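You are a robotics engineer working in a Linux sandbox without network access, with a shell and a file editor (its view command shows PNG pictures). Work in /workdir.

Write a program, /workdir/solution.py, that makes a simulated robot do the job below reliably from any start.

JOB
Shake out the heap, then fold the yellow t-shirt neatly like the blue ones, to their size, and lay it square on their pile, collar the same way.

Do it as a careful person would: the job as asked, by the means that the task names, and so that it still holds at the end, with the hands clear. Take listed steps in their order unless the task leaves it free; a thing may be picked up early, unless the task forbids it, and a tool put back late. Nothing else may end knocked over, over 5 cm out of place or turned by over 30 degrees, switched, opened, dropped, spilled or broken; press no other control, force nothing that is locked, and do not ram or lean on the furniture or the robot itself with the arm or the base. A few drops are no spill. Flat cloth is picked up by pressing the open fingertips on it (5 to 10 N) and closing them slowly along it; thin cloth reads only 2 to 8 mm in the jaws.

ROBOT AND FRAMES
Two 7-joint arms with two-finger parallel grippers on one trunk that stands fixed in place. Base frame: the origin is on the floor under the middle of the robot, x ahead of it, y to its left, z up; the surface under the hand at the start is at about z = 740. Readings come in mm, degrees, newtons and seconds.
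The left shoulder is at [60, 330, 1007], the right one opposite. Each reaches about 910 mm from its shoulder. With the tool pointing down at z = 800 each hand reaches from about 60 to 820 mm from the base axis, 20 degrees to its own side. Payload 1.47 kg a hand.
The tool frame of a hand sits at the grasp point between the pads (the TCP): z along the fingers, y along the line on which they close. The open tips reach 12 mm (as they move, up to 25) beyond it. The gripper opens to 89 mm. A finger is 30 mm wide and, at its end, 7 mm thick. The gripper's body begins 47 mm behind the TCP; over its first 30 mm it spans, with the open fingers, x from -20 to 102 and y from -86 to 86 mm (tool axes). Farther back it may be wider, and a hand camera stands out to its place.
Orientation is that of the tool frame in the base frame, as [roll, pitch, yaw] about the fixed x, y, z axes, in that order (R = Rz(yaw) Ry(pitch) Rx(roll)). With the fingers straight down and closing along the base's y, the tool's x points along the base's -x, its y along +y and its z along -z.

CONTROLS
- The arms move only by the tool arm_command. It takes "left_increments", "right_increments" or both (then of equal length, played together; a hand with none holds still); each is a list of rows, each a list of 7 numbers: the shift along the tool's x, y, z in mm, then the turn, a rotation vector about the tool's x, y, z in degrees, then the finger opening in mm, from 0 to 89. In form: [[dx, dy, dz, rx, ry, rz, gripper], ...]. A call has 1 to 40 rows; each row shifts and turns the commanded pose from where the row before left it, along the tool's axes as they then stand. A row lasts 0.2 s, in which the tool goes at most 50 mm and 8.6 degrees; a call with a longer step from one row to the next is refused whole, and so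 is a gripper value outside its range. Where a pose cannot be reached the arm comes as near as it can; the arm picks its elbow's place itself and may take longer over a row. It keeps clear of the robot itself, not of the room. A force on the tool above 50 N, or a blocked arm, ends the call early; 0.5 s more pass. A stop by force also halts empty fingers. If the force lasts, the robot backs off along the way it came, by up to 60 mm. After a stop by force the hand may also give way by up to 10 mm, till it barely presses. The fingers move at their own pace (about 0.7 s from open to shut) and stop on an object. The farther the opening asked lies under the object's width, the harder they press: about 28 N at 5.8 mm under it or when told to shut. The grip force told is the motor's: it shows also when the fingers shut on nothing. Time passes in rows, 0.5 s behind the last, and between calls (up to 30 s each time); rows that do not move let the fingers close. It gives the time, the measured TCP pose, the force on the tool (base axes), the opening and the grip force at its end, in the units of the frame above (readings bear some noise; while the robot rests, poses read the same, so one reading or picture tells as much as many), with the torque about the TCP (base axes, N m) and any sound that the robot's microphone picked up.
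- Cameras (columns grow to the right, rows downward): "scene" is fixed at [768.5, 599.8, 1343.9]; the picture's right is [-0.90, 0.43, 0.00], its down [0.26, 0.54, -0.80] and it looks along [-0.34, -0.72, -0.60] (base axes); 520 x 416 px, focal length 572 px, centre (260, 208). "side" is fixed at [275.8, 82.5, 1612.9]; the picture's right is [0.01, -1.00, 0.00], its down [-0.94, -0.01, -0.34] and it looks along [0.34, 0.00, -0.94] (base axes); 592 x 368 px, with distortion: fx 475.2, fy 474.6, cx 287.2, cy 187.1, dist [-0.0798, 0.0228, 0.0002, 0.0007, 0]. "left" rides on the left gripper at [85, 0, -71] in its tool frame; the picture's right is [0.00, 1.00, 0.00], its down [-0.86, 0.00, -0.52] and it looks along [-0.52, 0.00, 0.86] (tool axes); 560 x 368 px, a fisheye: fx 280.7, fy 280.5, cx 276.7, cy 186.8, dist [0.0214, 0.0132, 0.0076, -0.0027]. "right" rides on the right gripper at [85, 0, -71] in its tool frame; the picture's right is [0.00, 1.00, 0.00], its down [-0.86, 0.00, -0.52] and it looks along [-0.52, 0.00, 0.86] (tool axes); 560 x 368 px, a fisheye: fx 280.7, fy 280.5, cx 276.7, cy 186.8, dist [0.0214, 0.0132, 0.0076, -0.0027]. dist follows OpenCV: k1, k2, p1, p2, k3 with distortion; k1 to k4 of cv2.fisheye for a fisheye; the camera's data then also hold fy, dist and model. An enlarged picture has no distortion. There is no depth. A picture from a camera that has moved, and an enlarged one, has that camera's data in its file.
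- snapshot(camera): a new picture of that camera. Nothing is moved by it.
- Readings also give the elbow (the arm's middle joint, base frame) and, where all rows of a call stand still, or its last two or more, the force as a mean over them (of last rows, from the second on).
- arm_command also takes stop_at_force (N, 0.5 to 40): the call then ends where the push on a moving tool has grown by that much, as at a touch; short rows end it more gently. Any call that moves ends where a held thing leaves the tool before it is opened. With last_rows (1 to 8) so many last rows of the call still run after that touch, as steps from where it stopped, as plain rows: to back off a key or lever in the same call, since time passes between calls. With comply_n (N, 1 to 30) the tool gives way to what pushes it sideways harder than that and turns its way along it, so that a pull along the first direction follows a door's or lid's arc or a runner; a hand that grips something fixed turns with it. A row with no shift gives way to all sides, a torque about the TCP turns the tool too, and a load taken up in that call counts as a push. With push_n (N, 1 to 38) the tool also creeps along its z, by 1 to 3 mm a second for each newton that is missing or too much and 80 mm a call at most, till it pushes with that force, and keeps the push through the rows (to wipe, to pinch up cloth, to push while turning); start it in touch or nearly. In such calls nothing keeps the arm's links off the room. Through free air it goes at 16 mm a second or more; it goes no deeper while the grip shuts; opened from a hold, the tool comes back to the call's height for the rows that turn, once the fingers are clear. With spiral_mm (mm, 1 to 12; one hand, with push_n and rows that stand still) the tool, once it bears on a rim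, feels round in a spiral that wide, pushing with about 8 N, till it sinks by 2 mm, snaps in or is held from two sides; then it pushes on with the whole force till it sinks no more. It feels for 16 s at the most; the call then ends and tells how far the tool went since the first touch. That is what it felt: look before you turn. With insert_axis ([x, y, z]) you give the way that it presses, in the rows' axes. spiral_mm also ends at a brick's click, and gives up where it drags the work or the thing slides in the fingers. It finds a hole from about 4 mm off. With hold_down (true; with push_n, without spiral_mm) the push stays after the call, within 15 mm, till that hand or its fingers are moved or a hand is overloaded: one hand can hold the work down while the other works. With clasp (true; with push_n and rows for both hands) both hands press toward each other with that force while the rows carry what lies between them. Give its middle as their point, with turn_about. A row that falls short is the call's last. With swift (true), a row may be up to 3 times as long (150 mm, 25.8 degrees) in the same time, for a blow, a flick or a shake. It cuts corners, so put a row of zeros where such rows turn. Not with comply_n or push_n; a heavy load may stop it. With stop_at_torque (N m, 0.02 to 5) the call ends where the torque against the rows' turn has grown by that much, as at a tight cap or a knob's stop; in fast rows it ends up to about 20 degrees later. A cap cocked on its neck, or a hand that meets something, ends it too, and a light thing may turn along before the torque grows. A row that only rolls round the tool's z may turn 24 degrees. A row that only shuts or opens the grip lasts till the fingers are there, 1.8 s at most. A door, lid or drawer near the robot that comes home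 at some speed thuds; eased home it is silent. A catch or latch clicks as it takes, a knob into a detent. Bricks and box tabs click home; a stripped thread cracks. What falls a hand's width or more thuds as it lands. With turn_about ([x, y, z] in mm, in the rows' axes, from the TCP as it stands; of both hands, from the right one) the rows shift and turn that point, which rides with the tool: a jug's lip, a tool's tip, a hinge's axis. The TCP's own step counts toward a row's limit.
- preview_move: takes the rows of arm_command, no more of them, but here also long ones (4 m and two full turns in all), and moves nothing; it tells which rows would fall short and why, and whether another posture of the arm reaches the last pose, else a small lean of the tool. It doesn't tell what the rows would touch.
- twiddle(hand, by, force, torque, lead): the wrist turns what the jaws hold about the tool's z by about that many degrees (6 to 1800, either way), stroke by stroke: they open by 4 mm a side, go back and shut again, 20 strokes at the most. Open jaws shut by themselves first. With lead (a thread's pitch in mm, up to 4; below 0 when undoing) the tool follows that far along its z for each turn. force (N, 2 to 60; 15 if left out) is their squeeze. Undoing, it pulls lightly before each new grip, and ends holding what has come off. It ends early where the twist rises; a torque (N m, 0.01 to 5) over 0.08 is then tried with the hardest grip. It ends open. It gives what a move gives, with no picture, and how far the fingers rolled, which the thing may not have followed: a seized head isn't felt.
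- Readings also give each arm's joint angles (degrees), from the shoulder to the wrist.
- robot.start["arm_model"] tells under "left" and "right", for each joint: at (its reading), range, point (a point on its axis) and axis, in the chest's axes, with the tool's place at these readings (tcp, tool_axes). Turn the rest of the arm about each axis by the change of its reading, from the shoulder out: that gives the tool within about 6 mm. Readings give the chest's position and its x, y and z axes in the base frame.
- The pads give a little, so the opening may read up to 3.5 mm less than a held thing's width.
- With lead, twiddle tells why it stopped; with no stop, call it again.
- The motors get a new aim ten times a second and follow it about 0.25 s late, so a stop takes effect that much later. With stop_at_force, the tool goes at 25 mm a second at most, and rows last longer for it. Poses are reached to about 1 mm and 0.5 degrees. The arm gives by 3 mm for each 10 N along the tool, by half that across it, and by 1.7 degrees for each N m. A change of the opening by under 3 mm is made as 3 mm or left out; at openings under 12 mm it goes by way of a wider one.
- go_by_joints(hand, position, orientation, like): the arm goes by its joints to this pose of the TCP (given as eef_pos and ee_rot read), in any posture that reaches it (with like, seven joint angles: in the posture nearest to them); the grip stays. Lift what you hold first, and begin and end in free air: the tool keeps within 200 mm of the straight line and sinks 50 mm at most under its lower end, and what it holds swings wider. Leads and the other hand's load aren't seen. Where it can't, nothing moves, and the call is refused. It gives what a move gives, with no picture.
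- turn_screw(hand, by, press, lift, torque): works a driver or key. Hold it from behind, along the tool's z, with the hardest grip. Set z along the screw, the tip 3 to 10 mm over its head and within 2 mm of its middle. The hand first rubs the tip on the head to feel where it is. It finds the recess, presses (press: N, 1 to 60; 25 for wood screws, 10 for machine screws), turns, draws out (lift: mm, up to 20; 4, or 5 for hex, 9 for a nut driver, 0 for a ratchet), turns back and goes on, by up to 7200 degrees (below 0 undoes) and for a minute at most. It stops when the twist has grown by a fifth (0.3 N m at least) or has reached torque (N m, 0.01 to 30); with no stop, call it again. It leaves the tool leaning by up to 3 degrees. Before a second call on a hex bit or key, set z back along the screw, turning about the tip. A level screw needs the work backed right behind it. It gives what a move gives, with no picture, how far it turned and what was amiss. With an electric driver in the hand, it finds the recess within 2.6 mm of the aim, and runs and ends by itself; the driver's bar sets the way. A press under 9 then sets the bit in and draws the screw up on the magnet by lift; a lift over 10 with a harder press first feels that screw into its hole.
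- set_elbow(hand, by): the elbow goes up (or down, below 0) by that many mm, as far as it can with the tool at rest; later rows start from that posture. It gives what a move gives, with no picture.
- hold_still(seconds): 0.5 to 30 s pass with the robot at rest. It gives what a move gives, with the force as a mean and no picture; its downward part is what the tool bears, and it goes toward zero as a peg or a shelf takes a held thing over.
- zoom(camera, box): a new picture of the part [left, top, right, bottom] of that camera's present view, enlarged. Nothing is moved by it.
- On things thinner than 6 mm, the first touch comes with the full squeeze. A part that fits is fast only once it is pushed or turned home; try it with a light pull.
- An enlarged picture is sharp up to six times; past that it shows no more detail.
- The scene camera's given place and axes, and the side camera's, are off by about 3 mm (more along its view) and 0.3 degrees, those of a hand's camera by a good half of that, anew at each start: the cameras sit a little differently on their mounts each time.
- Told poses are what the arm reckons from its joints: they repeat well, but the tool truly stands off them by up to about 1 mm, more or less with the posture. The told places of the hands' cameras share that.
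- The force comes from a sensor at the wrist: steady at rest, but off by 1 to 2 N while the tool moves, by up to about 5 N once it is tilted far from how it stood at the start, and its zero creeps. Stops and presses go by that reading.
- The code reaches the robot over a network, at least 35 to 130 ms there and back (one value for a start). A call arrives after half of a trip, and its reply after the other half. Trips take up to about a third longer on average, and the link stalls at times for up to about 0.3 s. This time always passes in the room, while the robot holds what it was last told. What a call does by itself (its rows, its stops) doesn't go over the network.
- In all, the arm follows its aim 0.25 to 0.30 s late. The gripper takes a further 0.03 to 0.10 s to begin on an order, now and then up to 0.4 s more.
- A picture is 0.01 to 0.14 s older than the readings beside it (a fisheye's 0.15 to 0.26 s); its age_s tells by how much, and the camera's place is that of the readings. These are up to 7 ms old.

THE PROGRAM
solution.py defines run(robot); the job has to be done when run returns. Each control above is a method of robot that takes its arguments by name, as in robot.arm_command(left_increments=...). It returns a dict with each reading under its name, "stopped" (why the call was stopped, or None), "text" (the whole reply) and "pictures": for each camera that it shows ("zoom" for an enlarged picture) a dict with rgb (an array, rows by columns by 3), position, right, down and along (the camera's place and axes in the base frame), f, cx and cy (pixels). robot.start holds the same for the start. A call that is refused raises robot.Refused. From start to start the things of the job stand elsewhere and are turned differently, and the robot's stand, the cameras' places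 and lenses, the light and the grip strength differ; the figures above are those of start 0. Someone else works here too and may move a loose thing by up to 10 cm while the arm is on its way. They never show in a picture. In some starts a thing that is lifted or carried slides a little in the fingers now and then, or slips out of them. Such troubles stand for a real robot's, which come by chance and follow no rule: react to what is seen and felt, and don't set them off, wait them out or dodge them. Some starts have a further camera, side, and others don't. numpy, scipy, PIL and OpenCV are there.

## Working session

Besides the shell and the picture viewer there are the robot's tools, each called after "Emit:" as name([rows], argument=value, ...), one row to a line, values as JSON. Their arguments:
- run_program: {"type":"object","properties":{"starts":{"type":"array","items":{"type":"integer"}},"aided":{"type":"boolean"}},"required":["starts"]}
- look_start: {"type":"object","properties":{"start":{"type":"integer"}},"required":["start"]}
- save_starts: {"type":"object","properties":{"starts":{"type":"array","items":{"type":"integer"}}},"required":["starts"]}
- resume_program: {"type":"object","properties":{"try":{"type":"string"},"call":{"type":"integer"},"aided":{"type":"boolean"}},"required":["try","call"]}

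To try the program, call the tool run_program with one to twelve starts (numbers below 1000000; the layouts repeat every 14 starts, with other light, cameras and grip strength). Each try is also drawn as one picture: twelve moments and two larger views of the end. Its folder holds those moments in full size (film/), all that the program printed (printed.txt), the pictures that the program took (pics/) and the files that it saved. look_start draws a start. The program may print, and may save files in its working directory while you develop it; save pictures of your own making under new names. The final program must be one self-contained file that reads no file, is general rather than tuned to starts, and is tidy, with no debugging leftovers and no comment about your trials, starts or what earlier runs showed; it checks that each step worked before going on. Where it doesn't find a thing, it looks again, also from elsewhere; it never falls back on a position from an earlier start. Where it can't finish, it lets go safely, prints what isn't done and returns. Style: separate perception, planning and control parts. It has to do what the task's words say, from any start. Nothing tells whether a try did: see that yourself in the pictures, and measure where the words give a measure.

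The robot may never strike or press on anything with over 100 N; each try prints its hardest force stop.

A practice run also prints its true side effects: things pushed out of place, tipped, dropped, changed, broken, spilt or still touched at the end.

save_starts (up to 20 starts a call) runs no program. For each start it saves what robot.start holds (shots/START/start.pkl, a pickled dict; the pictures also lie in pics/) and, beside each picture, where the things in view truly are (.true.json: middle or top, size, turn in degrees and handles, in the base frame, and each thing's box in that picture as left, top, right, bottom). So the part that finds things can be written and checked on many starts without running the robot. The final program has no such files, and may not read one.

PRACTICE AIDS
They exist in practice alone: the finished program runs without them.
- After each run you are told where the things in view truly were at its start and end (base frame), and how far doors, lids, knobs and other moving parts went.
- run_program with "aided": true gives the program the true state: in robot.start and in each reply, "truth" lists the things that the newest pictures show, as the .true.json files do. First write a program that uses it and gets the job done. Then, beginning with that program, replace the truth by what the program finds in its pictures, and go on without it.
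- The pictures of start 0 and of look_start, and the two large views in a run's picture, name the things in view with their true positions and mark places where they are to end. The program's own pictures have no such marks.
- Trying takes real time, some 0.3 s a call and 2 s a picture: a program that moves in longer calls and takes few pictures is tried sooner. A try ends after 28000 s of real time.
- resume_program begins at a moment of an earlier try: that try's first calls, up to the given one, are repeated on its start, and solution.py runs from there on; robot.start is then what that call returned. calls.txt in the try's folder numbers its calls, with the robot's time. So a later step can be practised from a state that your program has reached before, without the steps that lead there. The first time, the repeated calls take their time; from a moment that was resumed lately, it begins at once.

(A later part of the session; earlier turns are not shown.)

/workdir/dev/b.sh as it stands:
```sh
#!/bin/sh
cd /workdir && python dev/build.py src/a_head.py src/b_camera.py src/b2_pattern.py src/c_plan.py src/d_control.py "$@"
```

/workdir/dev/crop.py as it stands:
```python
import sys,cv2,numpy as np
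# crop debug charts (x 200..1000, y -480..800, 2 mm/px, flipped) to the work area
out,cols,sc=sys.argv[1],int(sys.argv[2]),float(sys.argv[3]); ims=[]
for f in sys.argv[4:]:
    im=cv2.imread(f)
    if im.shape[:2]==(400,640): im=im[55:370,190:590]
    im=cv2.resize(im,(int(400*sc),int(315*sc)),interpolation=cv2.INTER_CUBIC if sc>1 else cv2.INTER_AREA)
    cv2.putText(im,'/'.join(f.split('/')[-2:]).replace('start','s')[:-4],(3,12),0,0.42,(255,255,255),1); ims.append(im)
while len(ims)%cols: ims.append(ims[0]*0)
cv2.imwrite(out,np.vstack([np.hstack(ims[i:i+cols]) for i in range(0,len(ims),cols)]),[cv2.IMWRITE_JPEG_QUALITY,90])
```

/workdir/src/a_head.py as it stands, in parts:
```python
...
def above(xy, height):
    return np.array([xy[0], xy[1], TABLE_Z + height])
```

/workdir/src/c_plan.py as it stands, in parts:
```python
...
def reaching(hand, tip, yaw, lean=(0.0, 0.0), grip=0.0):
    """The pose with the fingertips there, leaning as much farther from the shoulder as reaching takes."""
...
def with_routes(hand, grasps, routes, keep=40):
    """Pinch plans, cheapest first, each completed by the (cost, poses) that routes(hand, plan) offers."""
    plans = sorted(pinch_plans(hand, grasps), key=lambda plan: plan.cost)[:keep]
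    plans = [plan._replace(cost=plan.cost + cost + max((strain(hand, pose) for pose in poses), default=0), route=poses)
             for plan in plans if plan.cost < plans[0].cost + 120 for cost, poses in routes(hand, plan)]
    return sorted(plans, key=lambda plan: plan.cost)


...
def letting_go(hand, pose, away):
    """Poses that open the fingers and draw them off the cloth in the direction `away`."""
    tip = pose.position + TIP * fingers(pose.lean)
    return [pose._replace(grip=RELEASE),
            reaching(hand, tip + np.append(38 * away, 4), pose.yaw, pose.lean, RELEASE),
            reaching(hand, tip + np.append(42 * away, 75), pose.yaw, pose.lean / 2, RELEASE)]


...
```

```bash
cd /workdir; cat dev/j3.py dev/v3.py
```

```text
FOLD_U, FOLD_V = 94.0, 195.0
FULL = list(PATTERN.values())
FOLDED = [(FOLD_U - 2, 0), (FOLD_U - 2, 399), PATTERN["neck"], PATTERN["nape"]]
X = {}


def outline_of(left, right):
    return np.vstack([np.array(left, float), np.array(right, float)[::-1] * [-1, 1]])


def survey(arms, lane, name):
    arms.withdraw({hand: looking(hand, np.array([565, lane.origin[1] + 133 * SIDE[hand], 1290]), -70.0 * SIDE[hand])
                   for hand in HANDS})
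    views = [arms.view(hand) for hand in HANDS]
    chart = Chart(views)
    mask = chart.shirt()
    if name != "heap":
        arms.close_up("left", views[0], [above(p, 0) for p in chart.outline(mask)])
    return chart, mask


def free_tips(chart, mask):
    inside = ndimage.binary_erosion(chart.seen, iterations=6)
    return [tip for tip in tips(chart, mask) if chart.sample(inside, [tip[0]])[0] > 0.5]


def pinch_tip(arms, hand, tip):
    lifted = lambda hand, plan: [(0.3 * abs(plan.shut.yaw + 70 * SIDE[hand]), [reaching(hand, above(plan.grasp.point, 150), plan.shut.yaw)])]
    plan = best_plans({hand: with_routes(hand, [tip_grasp(*tip[:2])], lifted)}, arms.foresee)[1][hand]
    arms.pinch({hand: plan._replace(hover=plan.hover._replace(position=plan.hover.position + [0, 0, 50]))})


def drag_tail(arms, hand, lane):
    s, tip, yaw = SIDE[hand], arms.tip(hand), arms.pose(hand).yaw
    top = above(lane.world([-s * 260, 115]), 485)
    arms.move([{hand: pose} for pose in (
        reaching(hand, tip + [0, 0, 150], yaw),
        reaching(hand, above((tip + top)[:2] / 2, 455), -70.0 * s),
        reaching(hand, top, -70.0 * s),
        reaching(hand, above(lane.world([s * 270, 120]), 85), -70.0 * s))])
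    arms.check_hold([hand])


def take_tail(arms, hand, lane):
    s = SIDE[hand]
    holder = arms.position(OTHER[hand])
    arms.withdraw({hand: looking(hand, above(lane.world([s * 130, 125]), 490), -80.0 * s)})
    chart = Chart([arms.view(hand)])
    mask = chart.shirt()
    found = free_tips(chart, mask)
    tip = max(found, key=lambda t: np.linalg.norm(t[0] - holder[:2]) - 150 * t[2])
    D.chart(chart, "tail", [t[0] for t in found], [[tip[0], tip[0] + 40 * tip[1]]], mask)
    pinch_tip(arms, hand, tip)


def shake(arms, lane):
    swings = [{hand: reaching(hand, arms.tip(hand) + np.append(along * lane.up, rise), arms.pose(hand).yaw, arms.pose(hand).lean) for hand in HANDS}
              for along, rise in ((22, -10), (-55, 25), (60, -25), (-55, 25), (22, -10), (0, 0))]
    arms.move(swings + [{"rows": 2}], 148.0, 25.0, swift=True)
    arms.check_hold(HANDS)


def stretch(arms, lane, yaws, span, station, step, most, force):
    """Draws the hands apart till the cloth between them is just taut; returns their span."""
    def pull(span):
        arms.move([{hand: holding(hand, lane, yaws[hand], span, *station[:3]) for hand in HANDS}])
        arms.check_hold(HANDS)
        return (arms.force("right") - arms.force("left"))[:2] @ across(lane.up) / 2
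    slack, gain = pull(span), 0.0
    while span < most and gain < force:
        span += step if gain < force / 3 else step / 2
        gain = pull(span) - slack
    D.log("stretched", span, gain, slack)
    return span - max(0, gain - force) * 9


def lay(arms, lane, yaws, span, stations, way, shaken):
    routes = {hand: laying(hand, lane, yaws[hand], span, stations, way) for hand in HANDS}
    arms.follow({hand: routes[hand][:1] for hand in HANDS})
    if shaken:
        shake(arms, lane)
    rows = [station[3] for station in stations[1:]]
    arms.follow({hand: routes[hand][1:-3] for hand in HANDS}, rows, step=148.0, turn=25.0, swift=True)
    arms.check_hold(HANDS)
    arms.follow({hand: routes[hand][-3:] for hand in HANDS})


def shake_out(arms, lane, chart, mask):
    centre = chart.xy[mask].mean(axis=0)
    found = free_tips(chart, mask)
    tip = max(found, key=lambda t: np.linalg.norm(t[0] - centre) - 250 * t[2])
    D.chart(chart, "heap", [t[0] for t in found], [[tip[0], tip[0] + 40 * tip[1]]], mask)
    hand = "left" if tip[0][1] > centre[1] else "right"
    arms.travel({OTHER[hand]: parked(OTHER[hand])})
    pinch_tip(arms, hand, tip)
    drag_tail(arms, hand, lane)
    take_tail(arms, OTHER[hand], lane)
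    arms.move([{hand: arms.pose(hand)._replace(grip=OPEN)}])
    arms.travel({hand: parked(hand)})
    hand = OTHER[hand]
    drag_tail(arms, hand, lane)
    take_tail(arms, OTHER[hand], lane)
    line = arms.tip("left") - arms.tip("right")
    span = np.linalg.norm(line) - 30
    yaws = {h: arms.pose(h).yaw + wrap(heading(across(lane.up)) - heading(line)) for h in HANDS}
    stations = fling(325, 70, -1)
    arms.move([{h: reaching(h, arms.tip(h) + [0, 0, 140], arms.pose(h).yaw) for h in HANDS}])
    span = stretch(arms, lane, yaws, span, stations[0], 50, 640, 1.5)
    lay(arms, lane, yaws, span, stations, -1, True)


def corner(match, uv, outward, radius=60.0):
    direction = match.frame.direction(outward)
    near = match.edge[np.linalg.norm(match.edge - match.frame.world(uv), axis=1) < radius]
    return near[np.argmax(near @ direction)], -direction


def spread(arms, lane, match, end, flip):
    """Returns the direction in which the collar should now point."""
    frame = match.frame
    if end == "shoulders":
        u, depth, inward = 120.0, 30.0, -frame.up
        v = np.interp(u, (50, 157), (418, 370))
        hang, way = v - depth, -1
        edges = [match.edge_at((s * u, v)) for s in (1, -1)]
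    else:
        depth, inward = 26.0, frame.up
        hang, way = LENGTH - depth, 1 if flip == (frame.up @ lane.up > 0) else -1
        edges = [match.nearest(corner(match, (s * 160, 0), (s, -1), 70)[0] + 25 * frame.direction((-s, 0))) for s in (1, -1)]
    stations = fling(hang, hang + 35 if way > 0 else LENGTH - hang + 6, way)
    cost, plans = two_handed(*[edge_grasps(edge, inward, depth) for edge in edges], spread_routes(lane, stations, way), arms.foresee)
    D.plans(f"spread {end} {way}", cost, plans)
    arms.pinch(plans)
    arms.follow({h: plans[h].route[:3] for h in HANDS})
    yaws = {hand: plans[hand].route[2].yaw for hand in HANDS}
    span = np.linalg.norm(plans["left"].grasp.point - plans["right"].grasp.point)
    span = stretch(arms, lane, yaws, span - 15, stations[0], 22, span + 45, 0.9 if end == "hem" else 0.6)
    lay(arms, lane, yaws, span, stations, way, X["shake"])
    return lane.up * way * (1 if end == "shoulders" else -1)


def fold(arms, grasps, point, onward, thickness, name):
    cost, plans = two_handed(*grasps, fold_routes(point, onward, thickness), arms.foresee)
    D.plans(name, cost, plans)
    arms.pinch(plans)
    arms.follow({h: plans[h].route[:4] for h in HANDS}, step=28.0)
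    arms.follow({h: plans[h].route[4:] for h in HANDS}, step=28.0)


def fold_side(arms, match, s):
    frame = match.frame
    onward = frame.direction((-s, 0))
    grasps = [corner_grasps(*corner(match, (s * 160, 0), (s, -1)), onward),
              corner_grasps(*corner(match, (s * 195, 335), (s, 0.6), 100), onward)]
    fold(arms, grasps, frame.world((s * FOLD_U, 0)), onward, 6.0, "side")


def fold_half(arms, match, end):
    frame = match.frame
    v, way = (0, 1) if end == "hem" else (399, -1)
    grasps = [corner_grasps(*corner(match, (s * 92, v), (s, -way), 45), frame.up, 34.0, 6.0) for s in (1, -1)]
    fold(arms, grasps, frame.world((0, FOLD_V)), way * frame.up, 14.0, "half " + end)


def box_of(chart, mask, up):
    """(frame at the middle, width, length) of the least box round a patch, with its axis near `up`."""
    outline = chart.outline(mask)
    angle = cv2.minAreaRect(outline.astype(np.float32))[2]
    frame = Frame(np.zeros(2), toward(heading(up) + wrap(angle - heading(up), 90)))
    low, high = np.percentile(frame.local(outline), (3, 97), axis=0)
    return Frame(frame.world((low + high) / 2), frame.up), *(high - low)


def look_at_pile(arms, place):
    arms.withdraw({"left": looking("left", above(place, 400), 0.0)})
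    view = arms.view("left")
    arms.close_up("left", view, [above(place + 190 * toward(a), 50) for a in range(0, 360, 45)])
    return Chart([view], z=TABLE_Z + 48)


def stack(arms, packet, width, length, flipped, pile):
    kind = X["carry"]
    options = []
    for s in ((0,) if kind == "mid" else (1, -1)):
        edge = np.array([s * width / 2, -length / 2])
        inward = unit([-s, 1])
        if s:
            grasps = corner_grasps(packet.world(edge), packet.direction(inward), packet.direction(inward if kind == "corner" else across(inward)), 42.0, 9.0)
            grasps = [min(grasps, key=lambda g: g.cost)]
        else:
            grasps = edge_grasps(packet.world(edge), packet.up, 36.0, 9.0, (0,))
        g = packet.local(grasps[0].point)
        t0 = unit(-g)
        hang = max((np.array([a * width, length]) / 2 - g) @ t0 for a in (1, -1))
        mirror = np.array([-1 if flipped else 1, 1])
        goal, trail, t0 = pile.world(g * mirror), pile.direction(t0 * mirror), packet.direction(t0)
        turn = wrap(heading(trail) - heading(t0) + 180 * flipped)

        def routes(hand, plan):
            p, yaw = plan.grasp.point, plan.shut.yaw
            for extra in (-360, 0, 360):
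                end = yaw + turn + extra
                poses = [reaching(hand, above(p + 0.25 * hang * t0, 0.5 * hang), yaw),
                         reaching(hand, above(p + 0.6 * hang * t0, hang + 95), yaw),
                         reaching(hand, above(goal + (hang + 25) * trail, hang + 95), end),
                         reaching(hand, above(goal + (hang + 15) * trail, hang + 45), end),
                         reaching(hand, above(goal + (hang / 2 + 30) * trail, hang / 2 + 55), end, 15 * trail),
                         reaching(hand, above(goal + 55 * trail, 95), end, 28 * trail),
                         reaching(hand, above(goal, 66), end, 36 * trail)]
                yield 0.1 * abs(turn + extra), poses + letting_go(hand, poses[-1], -trail)
        options += with_routes("left", grasps, routes)
    cost, plans = best_plans({"left": options}, arms.foresee)
    plan = plans["left"]
    D.plans("stack " + kind, cost, plans)
    arms.travel({"right": parked("right")})
    arms.pinch({"left": plan})
    arms.follow({"left": plan.route[:2]}, step=35.0)
    arms.robot.snapshot(camera="scene")
    if "side" in arms.robot.start["pictures"]:
        arms.robot.snapshot(camera="side")
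    arms.follow({"left": plan.route[2:7]}, step=35.0)
    arms.follow({"left": plan.route[7:]}, step=28.0)


def drawn(chart, mask, match, name):
    D.chart(chart, name, [], [match.frame.world(np.vstack([match.pattern, match.pattern[:1]]))], mask)


def lay_flat(arms, lane, chart, mask):
    last, about, holds = "heap", None, 0
    while arms.reading["t"] < 215:
        try:
            match = Match(chart, mask, about=about)
            front = (mask & (chart.warm > 0.95)).sum() * 4 > 600
            shoulders = [match.agreement((s * 110, 391), 40) for s in (1, -1)]
            hem = min(match.agreement((s * 160, 0), 60) for s in (1, -1))
            sides = min(match.agreement((s * 160, 120), 100) for s in (1, -1))
            cuffs = [match.agreement((s * 220, 290), 60) for s in (1, -1)]
            collar = match.agreement((0, 410), 75)
            merit = match.merit(match.frame)
            body = np.mean([hem, sides, collar, min(shoulders)])
            D.log("STATE", last, "merit", merit, "body", body, "shoulders", shoulders, "hem", hem, "sides", sides, "cuffs", cuffs, "collar", collar, "front", front, "up", heading(match.frame.up), match.frame.origin, "area", match.area)
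            if last != "heap":
                drawn(chart, mask, match, "laid")
            if about is not None and holds and body > (0.85 if holds < 2 and arms.reading["t"] < 170 else 0.55):
                return match
            if last != "heap" and match.area > 55000 and hem >= (0.5 if about is None else 0.15) and merit > 0.2:
                last = "hem"
            elif last != "heap" and merit > 0.33 and np.mean(shoulders) >= 0.5:
                last = "shoulders"
            else:
                last, about, holds = "shake", None, 0
                shake_out(arms, lane, chart, mask)
            if last != "shake":
                about = spread(arms, lane, match, last, True)
                holds += last == "hem"
        except Setback as trouble:
            D.log("SETBACK", trouble)
            last, about = "setback", None
            let_go(arms)
        chart, mask = survey(arms, lane, "laid")


def let_go(arms):
    try:
        arms.move([{h: arms.pose(h)._replace(grip=60.0) for h in HANDS}])
        arms.move([{h: arms.pose(h)._replace(position=arms.position(h) + [0, 0, max(0, 900 - arms.position(h)[2])]) for h in HANDS}])
    except Setback:
        pass


def run(robot):
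    arms = Arms(robot)
    D.arms = arms
    X.update(D.variant(robot))
    lane = Frame(np.array([345.0, 100.0]), np.array([1.0, 0.0]))
    chart, mask = survey(arms, lane, "heap")
    lane = lane._replace(origin=np.array([345.0, 70.0 if chart.xy[mask].mean(axis=0)[1] > 100 else -25.0]))
    top = look_at_pile(arms, chart.xy[chart.blue()].mean(axis=0))
    pile = box_of(top, top.blue(), lane.up)
    D.log("pile", pile[0].origin, heading(pile[0].up), pile[1:])
    pile = pile[0]
    match = lay_flat(arms, lane, chart, mask)
    if match is None:
        return
    first = 1 if match.frame.direction((1, 0))[1] > 0 else -1
    fold_side(arms, match, first)
    chart, mask = survey(arms, lane, "one")
    match = Match(chart, mask, outline_of(*(FOLDED, FULL)[::first]), match.frame)
    drawn(chart, mask, match, "one")
    D.log("ONE", match.merit(match.frame), match.agreement())
    fold_side(arms, match, -first)
    chart, mask = survey(arms, lane, "strip")
    match = Match(chart, mask, outline_of(FOLDED, FOLDED), match.frame)
    drawn(chart, mask, match, "strip")
    D.log("STRIP", match.merit(match.frame), match.agreement())
    end = X["half"]
    fold_half(arms, match, end)
    chart, mask = survey(arms, lane, "packet")
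    packet, width, length = box_of(chart, mask, match.frame.up * (1 if end == "hem" else -1))
    D.chart(chart, "packet", [], [packet.world(np.array([[1, 1], [1, -1], [-1, -1], [-1, 1], [1, 1]]) * [width / 2, length / 2])], mask)
    D.log("PACKET", packet.origin, heading(packet.up), width, length)
    stack(arms, packet, width, length, end == "hem", pile)
    top = look_at_pile(arms, pile.origin)
    D.chart(top, "end", [], [pile.world(np.array([[1, 1], [1, -1], [-1, -1], [-1, 1], [1, 1]]) * [94.5, 114.5])], top.shirt())


def VARIANT(n):
    return dict(fling=("slow", "mid", "fast")[n % 3], shake=n // 3 % 2, half=("hem", "collar", "hem", "hem")[n % 4], carry=("mid", "mid", "mid", "corner")[n % 4])
```

```bash
cd /workdir; cat tmp/t4.py dev/fake.py dev/dry.py dev/grid.sh; ls runs
```

```text
import sys,pickle,json,glob; sys.path.insert(0,'/workdir'); sys.path.insert(0,'dev')
import numpy as np, solution as S, fake, os
os.chdir('/workdir/tmp')
P={0:(651,537,20),1:(610,383,15),3:(589,570,12),4:(562,430,-26),5:(624,468,-22),8:(548,568,-5),10:(649,329,28)}
for n,(x,y,a) in P.items():
  out=[]
  for half in ('hem','collar'):
    for up in (1,-1):
      r=fake.Fake(n); arms=S.Arms(r); S.D.arms=arms; c=70 if n in(0,3,8) else -25
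      arms.withdraw({h:S.looking(h,np.array([565,c+133*S.SIDE[h],1290]),-70.*S.SIDE[h]) for h in S.HANDS})
      S.X.update(carry='mid'); got=[]
      S.D.plans=classmethod(lambda c,name,cost,plans: got.append(cost))
      pk=S.Frame(np.array([560.+up*100,c]),np.array([up,0.]))
      try: S.stack(arms,pk,188,228,half=='hem',S.Frame(np.array([x,y*1.]),S.toward(a)))
      except S.Setback: got.append('short')
      out.append((half,up,[round(g) if g!='short' else g for g in got]))
  print(n,out)
"""Kinematic stand-in for the robot: checks row limits and reach, shows a stored ortho picture."""
import sys,pickle,copy,os; sys.path.insert(0,'/workdir/dev')
import numpy as np, cv2
from scipy.spatial.transform import Rotation as Rot
import kin, lib0
class Fake:
    class Refused(Exception): pass
    def __init__(s,n=0,pic=None,ik=True):
        s.start=pickle.load(open(f'/workdir/shots/{n}/start.pkl','rb')); s.r={k:v for k,v in s.start.items() if k not in('pictures','arm_model','text')}
        s.r['text']=''; s.src=lib0.View(pic or s.start['pictures']['left']); s.useik=ik
        s.p={h:np.array(s.r[h+'_eef_pos']) for h in lib0.HANDS}; s.R={h:Rot.from_euler('xyz',s.r[h+'_ee_rot'],degrees=True).as_matrix() for h in lib0.HANDS}
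        s.q={h:np.array(s.r[h+'_joint angles']) for h in lib0.HANDS}
    def arm_command(s,**k):
        m=3 if k.get('swift') else 1
        for h in lib0.HANDS:
            rows=k.get(h+'_increments')
            if not rows: continue
            assert 1<=len(rows)<=40; worst=0
            for r in rows:
                assert np.linalg.norm(r[:3])<=50*m and np.linalg.norm(r[3:6])<=8.6*m and 0<=r[6]<=89,r
                s.p[h]=s.p[h]+s.R[h]@r[:3]; s.R[h]=s.R[h]@Rot.from_rotvec(r[3:6],degrees=True).as_matrix()
                if s.useik:
                    s.q[h],e=kin.ARMS[h].ik(s.p[h],s.R[h],s.q[h],25); worst=max(worst,e)
            if worst>3: print('reach',s.r['t'],h,round(worst),s.p[h].round(),s.q[h].round())
            n=len(rows)
            if not s.useik:
                import solution as S; sg=S.SIDE[h]; y=S.heading(s.R[h][:,0]); b=S.bearing(h,s.p[h]); s.q[h][6]=sg*S.wrap(y-b)
            s.r.update({h+'_eef_pos':list(s.p[h]),h+'_ee_rot':list(Rot.from_matrix(s.R[h]).as_euler('xyz',degrees=True)),h+'_joint angles':list(s.q[h]),h+'_finger_gap':max(2.4,rows[-1][6])})
        s.r['t']=round(s.r['t']+0.2*n+0.5,1)
        return dict(s.r)
    def go_by_joints(s,hand,position,orientation,like):
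        h=hand; s.p[h]=np.array(position); s.R[h]=Rot.from_euler('xyz',orientation,degrees=True).as_matrix()
        s.q[h],e=kin.ARMS[h].ik(s.p[h],s.R[h],like)
        s.r.update({h+'_eef_pos':list(s.p[h]),h+'_ee_rot':list(orientation),h+'_joint angles':list(s.q[h])}); s.r['t']+=2
        return dict(s.r)
    def hold_still(s,seconds): return dict(s.r)
    def render(s,pic,shape):
        pic['rgb']=np.zeros(shape+(3,),np.uint8); v=lib0.View(pic)
        px=np.stack(np.meshgrid(np.arange(shape[1]),np.arange(shape[0])),-1)
        u=s.src.project(v.on_plane(px,742)).astype(np.float32)
        pic['rgb']=cv2.remap(s.src.rgb,u,None,cv2.INTER_LINEAR); return pic
    def cam(s,h):
        R=s.R[h]; pic=dict(s.start['pictures'][h]); pic.update(position=s.p[h]+R@[85,0,-71],right=R@[0,1,0],down=R@[-0.855,0,-0.519],along=R@[-0.519,0,0.855]); return pic
    def snapshot(s,camera):
        if camera not in s.p: return dict(s.r,pictures={camera:s.start['pictures'][camera]})
        return dict(s.r,pictures={camera:s.render(s.cam(camera),(368,560))})
    def zoom(s,camera,box):
        pic=s.cam(camera); pic['rgb']=0; v=lib0.View(pic); d=v.rays(np.array([box[:2],box[2:]],float))@v.R.T; d=d[:,:2]/d[:,2:]
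        f=560/np.ptp(d,axis=0).max(); c=280-f*d.mean(0); pic.update(f=f,fy=f,cx=c[0],cy=c[1],model=None)
        return dict(s.r,pictures={'zoom':s.render(pic,(560,560))})
if __name__=='__main__':
    os.environ['FAKE']='1'
    sys.path.insert(0,'/workdir'); import solution, shutil
    shutil.rmtree('/workdir/tmp/fake',ignore_errors=True); os.makedirs('/workdir/tmp/fake'); os.chdir('/workdir/tmp/fake')
    import util
    solution.run(Fake(int(sys.argv[1]),util.load('/workdir/'+sys.argv[2]) if len(sys.argv)>2 else None,ik=True))


# dry run: made-up charts, hands 135 mm above the table, no pressing
import os
TABLE_Z = 740.0 if os.environ.get('FAKE') else 870.0
class Dry:
    n = 0; k = 0; f = Frame(np.zeros(2), toward(0))
def synth(poly, front=False):
    chart = Chart([])
    chart.seen[:] = True
    m = np.zeros(chart.seen.shape, np.uint8)
    cv2.fillPoly(m, [np.round((poly - chart.corner) / 2)[:, ::-1].astype(np.int32)], 1)
    chart.rgb[m > 0] = (220, 180, 40)
    chart.warm[:] = 0; chart.yellow[:] = 0
    chart.warm[m > 0] = 1.0 if front else 0.4
    chart.yellow[m > 0] = 1.2
    return chart, m > 0
_survey, _move = survey, Arms.move
def survey(arms, lane, name):
    arms.withdraw({hand: looking(hand, np.array([565, lane.origin[1] + 133 * SIDE[hand], 1290]), -70.0 * SIDE[hand]) for hand in HANDS})
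    n = D.layout(arms.robot); c = lane.origin[1]; far = n // 2 % 2
    f = Frame(np.array([345.0, c]), toward(3)) if far else Frame(np.array([763.0, c]), toward(177))
    Dry.n += 1
    if name == "laid" and Dry.n == 2:
        s = 1 if n % 3 else -1
        g = Frame(np.array([290.0, c + s * 100]), toward(-s * 35))
        return synth(g.world(np.array([(160, 0), (158, 242), (196, 236), (238, 316), (157, 370), (50, 418), (20, 406), (-20, 406), (-50, 418), (-157, 370), (-230, 316)]) * [s, 1]), True)
    if name == "laid":
        near = Dry.up[0] > 0
        f = Frame(np.array([345.0, c]), toward(3)) if near else Frame(np.array([790.0, c]), toward(177))
        Dry.f = f
        Dry.k += 1
        return synth(f.world(whole(FULL if Dry.k > 4 else [(160, 0), (158, 242), (190, 350), (157, 370), (50, 418), (20, 406)])), Dry.k < 4 + n % 2 * 2)
    f, far = Dry.f, Dry.f.up[0] > 0
    if name == "one": return synth(f.world(outline_of(*(FOLDED, FULL)[::1 if far else -1])))
    if name == "strip": return synth(f.world(whole(FOLDED)))
    if name == "packet": return synth(f.world(whole([(92, 195), (92, 418 if X["half"] == "hem" else -28)])))
    chart = Chart([arms.view(h) for h in HANDS], z=743)
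    return chart, chart.shirt()
def shake_out(*a): pass
def look_at_pile(arms, place):
    arms.withdraw({"left": looking("left", above(place, 400 + 740 - TABLE_Z), 0.0)})
    view = arms.view("left")
    arms.close_up("left", view, [above(place + 190 * toward(a), 50 + 740 - TABLE_Z) for a in range(0, 360, 45)])
    return Chart([view], z=788)
def move(self, legs, step=48.0, turn=8.3, **options):
    options.pop("push_n", None)
    try:
        _move(self, legs, step, turn, **options)
    except Setback as e:
        D.log("SETBACK", e)
Arms.move = move
Arms.check_hold = lambda *a: None
_spread = spread
def spread(*a):
    Dry.up = _spread(*a)
    return Dry.up
#!/bin/sh
# grid.sh out run cols scale pattern starts...
out=$1; run=$2; cols=$3; sc=$4; pat=$5; shift 5
python dev/crop.py $out $cols $sc $(for n in "$@"; do ls runs/${run}_start$n/d*.jpg | grep -E "$pat" | head -$cols | awk -v c=$cols '{print} END{for(i=NR;i<c;i++) print "tmp/blank.jpg"}'; done)
002_start1
003_start0
004_start0
004_start1
004_start4
005_start0
005_start1
005_start10
005_start2
005_start3
005_start4
005_start5
005_start6
006_start1
007_start0
007_start1
007_start10
007_start11
007_start2
007_start3
007_start4
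007_start9
008_start0
008_start1
008_start10
008_start4
009_start0
009_start1
009_start10
009_start11
009_start2
009_start3
009_start4
009_start5
009_start6
009_start7
009_start8
009_start9
010_start0
010_start1
010_start10
010_start11
010_start2
010_start3
010_start4
010_start5
010_start6
010_start7
010_start8
010_start9
011_start3
012_start0
```

```bash
cd /workdir; python - <<'E'
s=open('dev/j3.py').read()
old=s[s.index("            for extra in (-360, 0, 360):"):s.index("        options += with_routes(\"left\", grasps, routes)")]
new='''            for extra, tilt in [(e, t) for e in (-360, 0, 360) for t in (36, 24, 12, 0)]:
                end = yaw + turn + extra
                poses = [reaching(hand, above(p + 0.25 * hang * t0, 0.5 * hang), yaw),
                         reaching(hand, above(p + 0.6 * hang * t0, hang + 95), yaw),
                         reaching(hand, above(goal + (hang + 25) * trail, hang + 95), end),
                         reaching(hand, above(goal + (hang + 15) * trail, hang + 45), end),
                         reaching(hand, above(goal + (hang / 2 + 30) * trail, hang / 2 + 55), end, 0.4 * tilt * trail),
                         reaching(hand, above(goal + 55 * trail, 95), end, 0.8 * tilt * trail),
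                         reaching(hand, above(goal, 66), end, tilt * trail)]
                yield 0.1 * abs(turn + extra) + 36 - tilt, poses + letting_go(hand, poses[-1], -trail)
'''
s=s.replace(old,new)
open('dev/j3.py','w').write(s)
E
dev/b.sh dev/j3.py dev/v3.py; time python tmp/t4.py
```

```text
0 [('hem', 1, [43]), ('hem', -1, [26]), ('collar', 1, [26]), ('collar', -1, [44])]
1 [('hem', 1, [44]), ('hem', -1, [26]), ('collar', 1, [26]), ('collar', -1, [44])]
3 [('hem', 1, [43]), ('hem', -1, [25]), ('collar', 1, [25]), ('collar', -1, [43])]
4 [('hem', 1, [15]), ('hem', -1, [34]), ('collar', 1, [20]), ('collar', -1, [15])]
5 [('hem', 1, [16]), ('hem', -1, [33]), ('collar', 1, [20]), ('collar', -1, [16])]
8 [('hem', 1, [18]), ('hem', -1, [15]), ('collar', 1, [3]), ('collar', -1, [18])]
10 [('hem', 1, [55]), ('hem', -1, [27]), ('collar', 1, [27]), ('collar', -1, [55])]
real	0m14.981s
user	0m14.680s
sys	0m0.085s
```

```bash
cd /workdir; dev/b.sh dev/j3.py dev/v3.py dev/dry.py; for n in 0 1 4; do echo == $n; timeout 300 python dev/fake.py $n 2>&1 | tail -8; grep -E "PLAN|STATE|SETBACK|PACKET|pile|ONE|STRIP" tmp/fake/log.txt | cut -c1-210; done
```

```text
== 0
   7.8     0s pile [418,15] 0 [990,436]
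   7.8     0s STATE heap merit 0.17 body 0.03 shoulders [1,0] hem 0 sides 0 cuffs [0.67,0] collar 0.12 front False up 180 [860,226] area 32244
  12.7     0s STATE shake merit 0.59 body 0.5 shoulders [1,1] hem 0 sides 0 cuffs [0.53,1] collar 1 front True up 35 [291,-30] area 97700
  12.7     2s PLAN spread shoulders -1 199 left at [519,269] closing -160 sweep 1 open 42 yaw -70 lean [14,-38] cost 49 end lean [16,0]
  12.7     2s PLAN spread shoulders -1 199 right at [651,78] closing -130 sweep 1 open 42 yaw -40 lean [23,-19] cost 151 end lean [16,0]
  36.5     2s STATE shoulders merit 0.77 body 1 shoulders [1,1] hem 1 sides 1 cuffs [0.07,0] collar 1 front True up 177 [790,70] area 132164
  36.5     3s PLAN spread hem -1 298 left at [770,208] closing -168 sweep 1 open 38 yaw -78 lean [6,-29] cost 33 end lean [16,0]
  36.5     3s PLAN spread hem -1 298 right at [758,-63] closing 162 sweep 1 open 38 yaw 72 lean [9,29] cost 33 end lean [16,0]
  59.9     3s STATE hem merit 0.77 body 1 shoulders [1,1] hem 1 sides 1 cuffs [0.07,0] collar 1 front True up 3.07 [345,70] area 132236
  59.9     5s PLAN side 59 left at [671,248] closing -140 sweep 1 open 39 yaw -50 lean [6,-8] cost 42 end lean [3,0]
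  59.9     5s PLAN side 59 right at [360,208] closing -132 sweep 0 open 61 yaw -42 lean [-7,7] cost 17.25 end lean [-4,16]
  73.7     5s ONE 1 1
  73.7     7s PLAN side 50 left at [655,-125] closing -169 sweep 1 open 39 yaw -79 lean [6,-29] cost 39 end lean [3,-16]
  73.7     7s PLAN side 50 right at [375,-64] closing 93 sweep 1 open 39 yaw 3 lean [0,0] cost 11.2 end lean [0,-8]
  88.1     7s STRIP 1 1
  88.1     7s PLAN half hem 56 left at [367,139] closing -20 sweep 1 open 41 yaw 70 lean [-3,-9] cost 26 end lean [0,-10]
  88.1     7s PLAN half hem 56 right at [373,3.31] closing 26 sweep 1 open 41 yaw -64 lean [0,0] cost 30 end lean [15,15]
 103.9     8s PACKET [651,86] 3.09 186 226
 103.9     8s PLAN stack mid 25 left at [574,82] closing 3 sweep 1 open 48 yaw 93 lean [0,0] cost 25 end lean [18,0]
== 1
   7.8     0s pile [625,398] 15.42 [175,211]
   7.8     0s STATE heap merit 0.17 body 0.08 shoulders [1,0] hem 0 sides 0 cuffs [0.53,0] collar 0.31 front False up -168 [850,197] area 31572
  12.7     0s STATE shake merit 0.59 body 0.5 shoulders [1,1] hem 0 sides 0 cuffs [1,0.5] collar 1 front True up -35 [291,75] area 97744
  12.7     2s PLAN spread shoulders -1 130 left at [651,-32] closing 130 sweep 1 open 42 yaw 40 lean [31,26] cost 49 end lean [16,0]
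  12.7     2s PLAN spread shoulders -1 130 right at [521,-224] closing 130 sweep 1 open 42 yaw 40 lean [31,26] cost 49 end lean [16,0]
  35.9     2s STATE shoulders merit 0.77 body 1 shoulders [1,1] hem 1 sides 1 cuffs [0.07,0] collar 1 front True up 177 [790,-25] area 131872
  35.9     3s PLAN spread hem -1 274 left at [770,110] closing -153 sweep 1 open 38 yaw -63 lean [9,-18] cost 55 end lean [16,0]
  35.9     3s PLAN spread hem -1 274 right at [758,-156] closing 162 sweep 1 open 38 yaw 72 lean [6,19] cost 27 end lean [16,0]
  58.5     3s STATE hem merit 0.77 body 1 shoulders [1,1] hem 1 sides 1 cuffs [0.07,0] collar 1 front True up 3.08 [345,-25] area 131988
  58.5     4s PLAN side 38 left at [670,155] closing -118 sweep 1 open 39 yaw -28 lean [0,0] cost 21 end lean [7,4]
  58.5     4s PLAN side 38 right at [360,112] closing -132 sweep 0 open 61 yaw -42 lean [-7,7] cost 17.25 end lean [-4,16]
  72.3     4s ONE 1 1
  72.3     6s PLAN side 67 left at [658,-217] closing 34 sweep 0 open 61 yaw -56 lean [17,-25] cost 44 end lean [8,-8]
  72.3     6s PLAN side 67 right at [376,-160] closing 93 sweep 1 open 39 yaw 3 lean [0,0] cost 22 end lean [0,0]
  86.5     6s STRIP 1 1
  86.5     8s PLAN half collar 107 left at [715,63] closing -110 sweep 1 open 41 yaw -20 lean [9,-3] cost 23 end lean [16,-1]
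  86.5     8s PLAN half collar 107 right at [723,-72] closing -177 sweep 1 open 41 yaw -87 lean [-1,20] cost 84 end lean [-1,10]
 102.9     8s PACKET [428,-20] -177 186 224
 102.9     8s PLAN stack mid 43 left at [504,-15.9] closing -177 sweep 1 open 48 yaw -87 lean [0,0] cost 43 end lean [6,2]
== 4
   7.8     0s pile [579,455] -27 [189,206]
   7.8     0s STATE heap merit 0.17 body 0.06 shoulders [0,1] hem 0 sides 0 cuffs [0,1] collar 0.25 front False up 68 [342,-229] area 29948
  12.7     0s STATE shake merit 0.59 body 0.5 shoulders [1,1] hem 0 sides 0 cuffs [1,0.5] collar 1 front True up -35 [291,75] area 97744
  12.7     2s PLAN spread shoulders -1 130 left at [651,-32] closing 130 sweep 1 open 42 yaw 40 lean [31,26] cost 49 end lean [16,0]
  12.7     2s PLAN spread shoulders -1 130 right at [521,-224] closing 130 sweep 1 open 42 yaw 40 lean [31,26] cost 49 end lean [16,0]
  38.0     2s STATE shoulders merit 0.77 body 1 shoulders [1,1] hem 1 sides 1 cuffs [0.07,0] collar 1 front True up 177 [790,-25] area 131872
  38.0     3s PLAN spread hem -1 273 left at [770,110] closing -153 sweep 1 open 38 yaw -63 lean [9,-18] cost 55 end lean [16,0]
  38.0     3s PLAN spread hem -1 273 right at [758,-156] closing 162 sweep 1 open 38 yaw 72 lean [6,19] cost 27 end lean [16,0]
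  62.7     3s STATE hem merit 0.77 body 1 shoulders [1,1] hem 1 sides 1 cuffs [0.07,0] collar 1 front True up 3.08 [345,-25] area 131988
  62.7     4s PLAN side 38 left at [670,155] closing -118 sweep 1 open 39 yaw -28 lean [0,0] cost 21 end lean [7,4]
  62.7     4s PLAN side 38 right at [360,112] closing -132 sweep 0 open 61 yaw -42 lean [-7,7] cost 17.25 end lean [-4,16]
  76.5     5s ONE 1 1
  76.5     6s PLAN side 66 left at [658,-217] closing 34 sweep 0 open 61 yaw -56 lean [17,-25] cost 44 end lean [8,-8]
  76.5     6s PLAN side 66 right at [376,-160] closing 93 sweep 1 open 39 yaw 3 lean [0,0] cost 22 end lean [0,0]
  90.7     7s STRIP 1 1
  90.7     7s PLAN half hem 54 left at [367,43] closing -20 sweep 1 open 41 yaw 70 lean [-3,-9] cost 29 end lean [5,-14]
  90.7     7s PLAN half hem 54 right at [375,-91] closing 26 sweep 1 open 41 yaw -64 lean [0,0] cost 26 end lean [9,9]
 106.5     7s PACKET [651,-8.41] 3.07 185 226
 106.5     8s PLAN stack mid 15.04 left at [574,-12.53] closing 3 sweep 1 open 48 yaw -87 lean [0,0] cost 15.04 end lean [16,-8]
```

```bash
cd /workdir; dev/b.sh dev/j3.py dev/v3.py; python -c "import solution"
```

```text
(no output)
```

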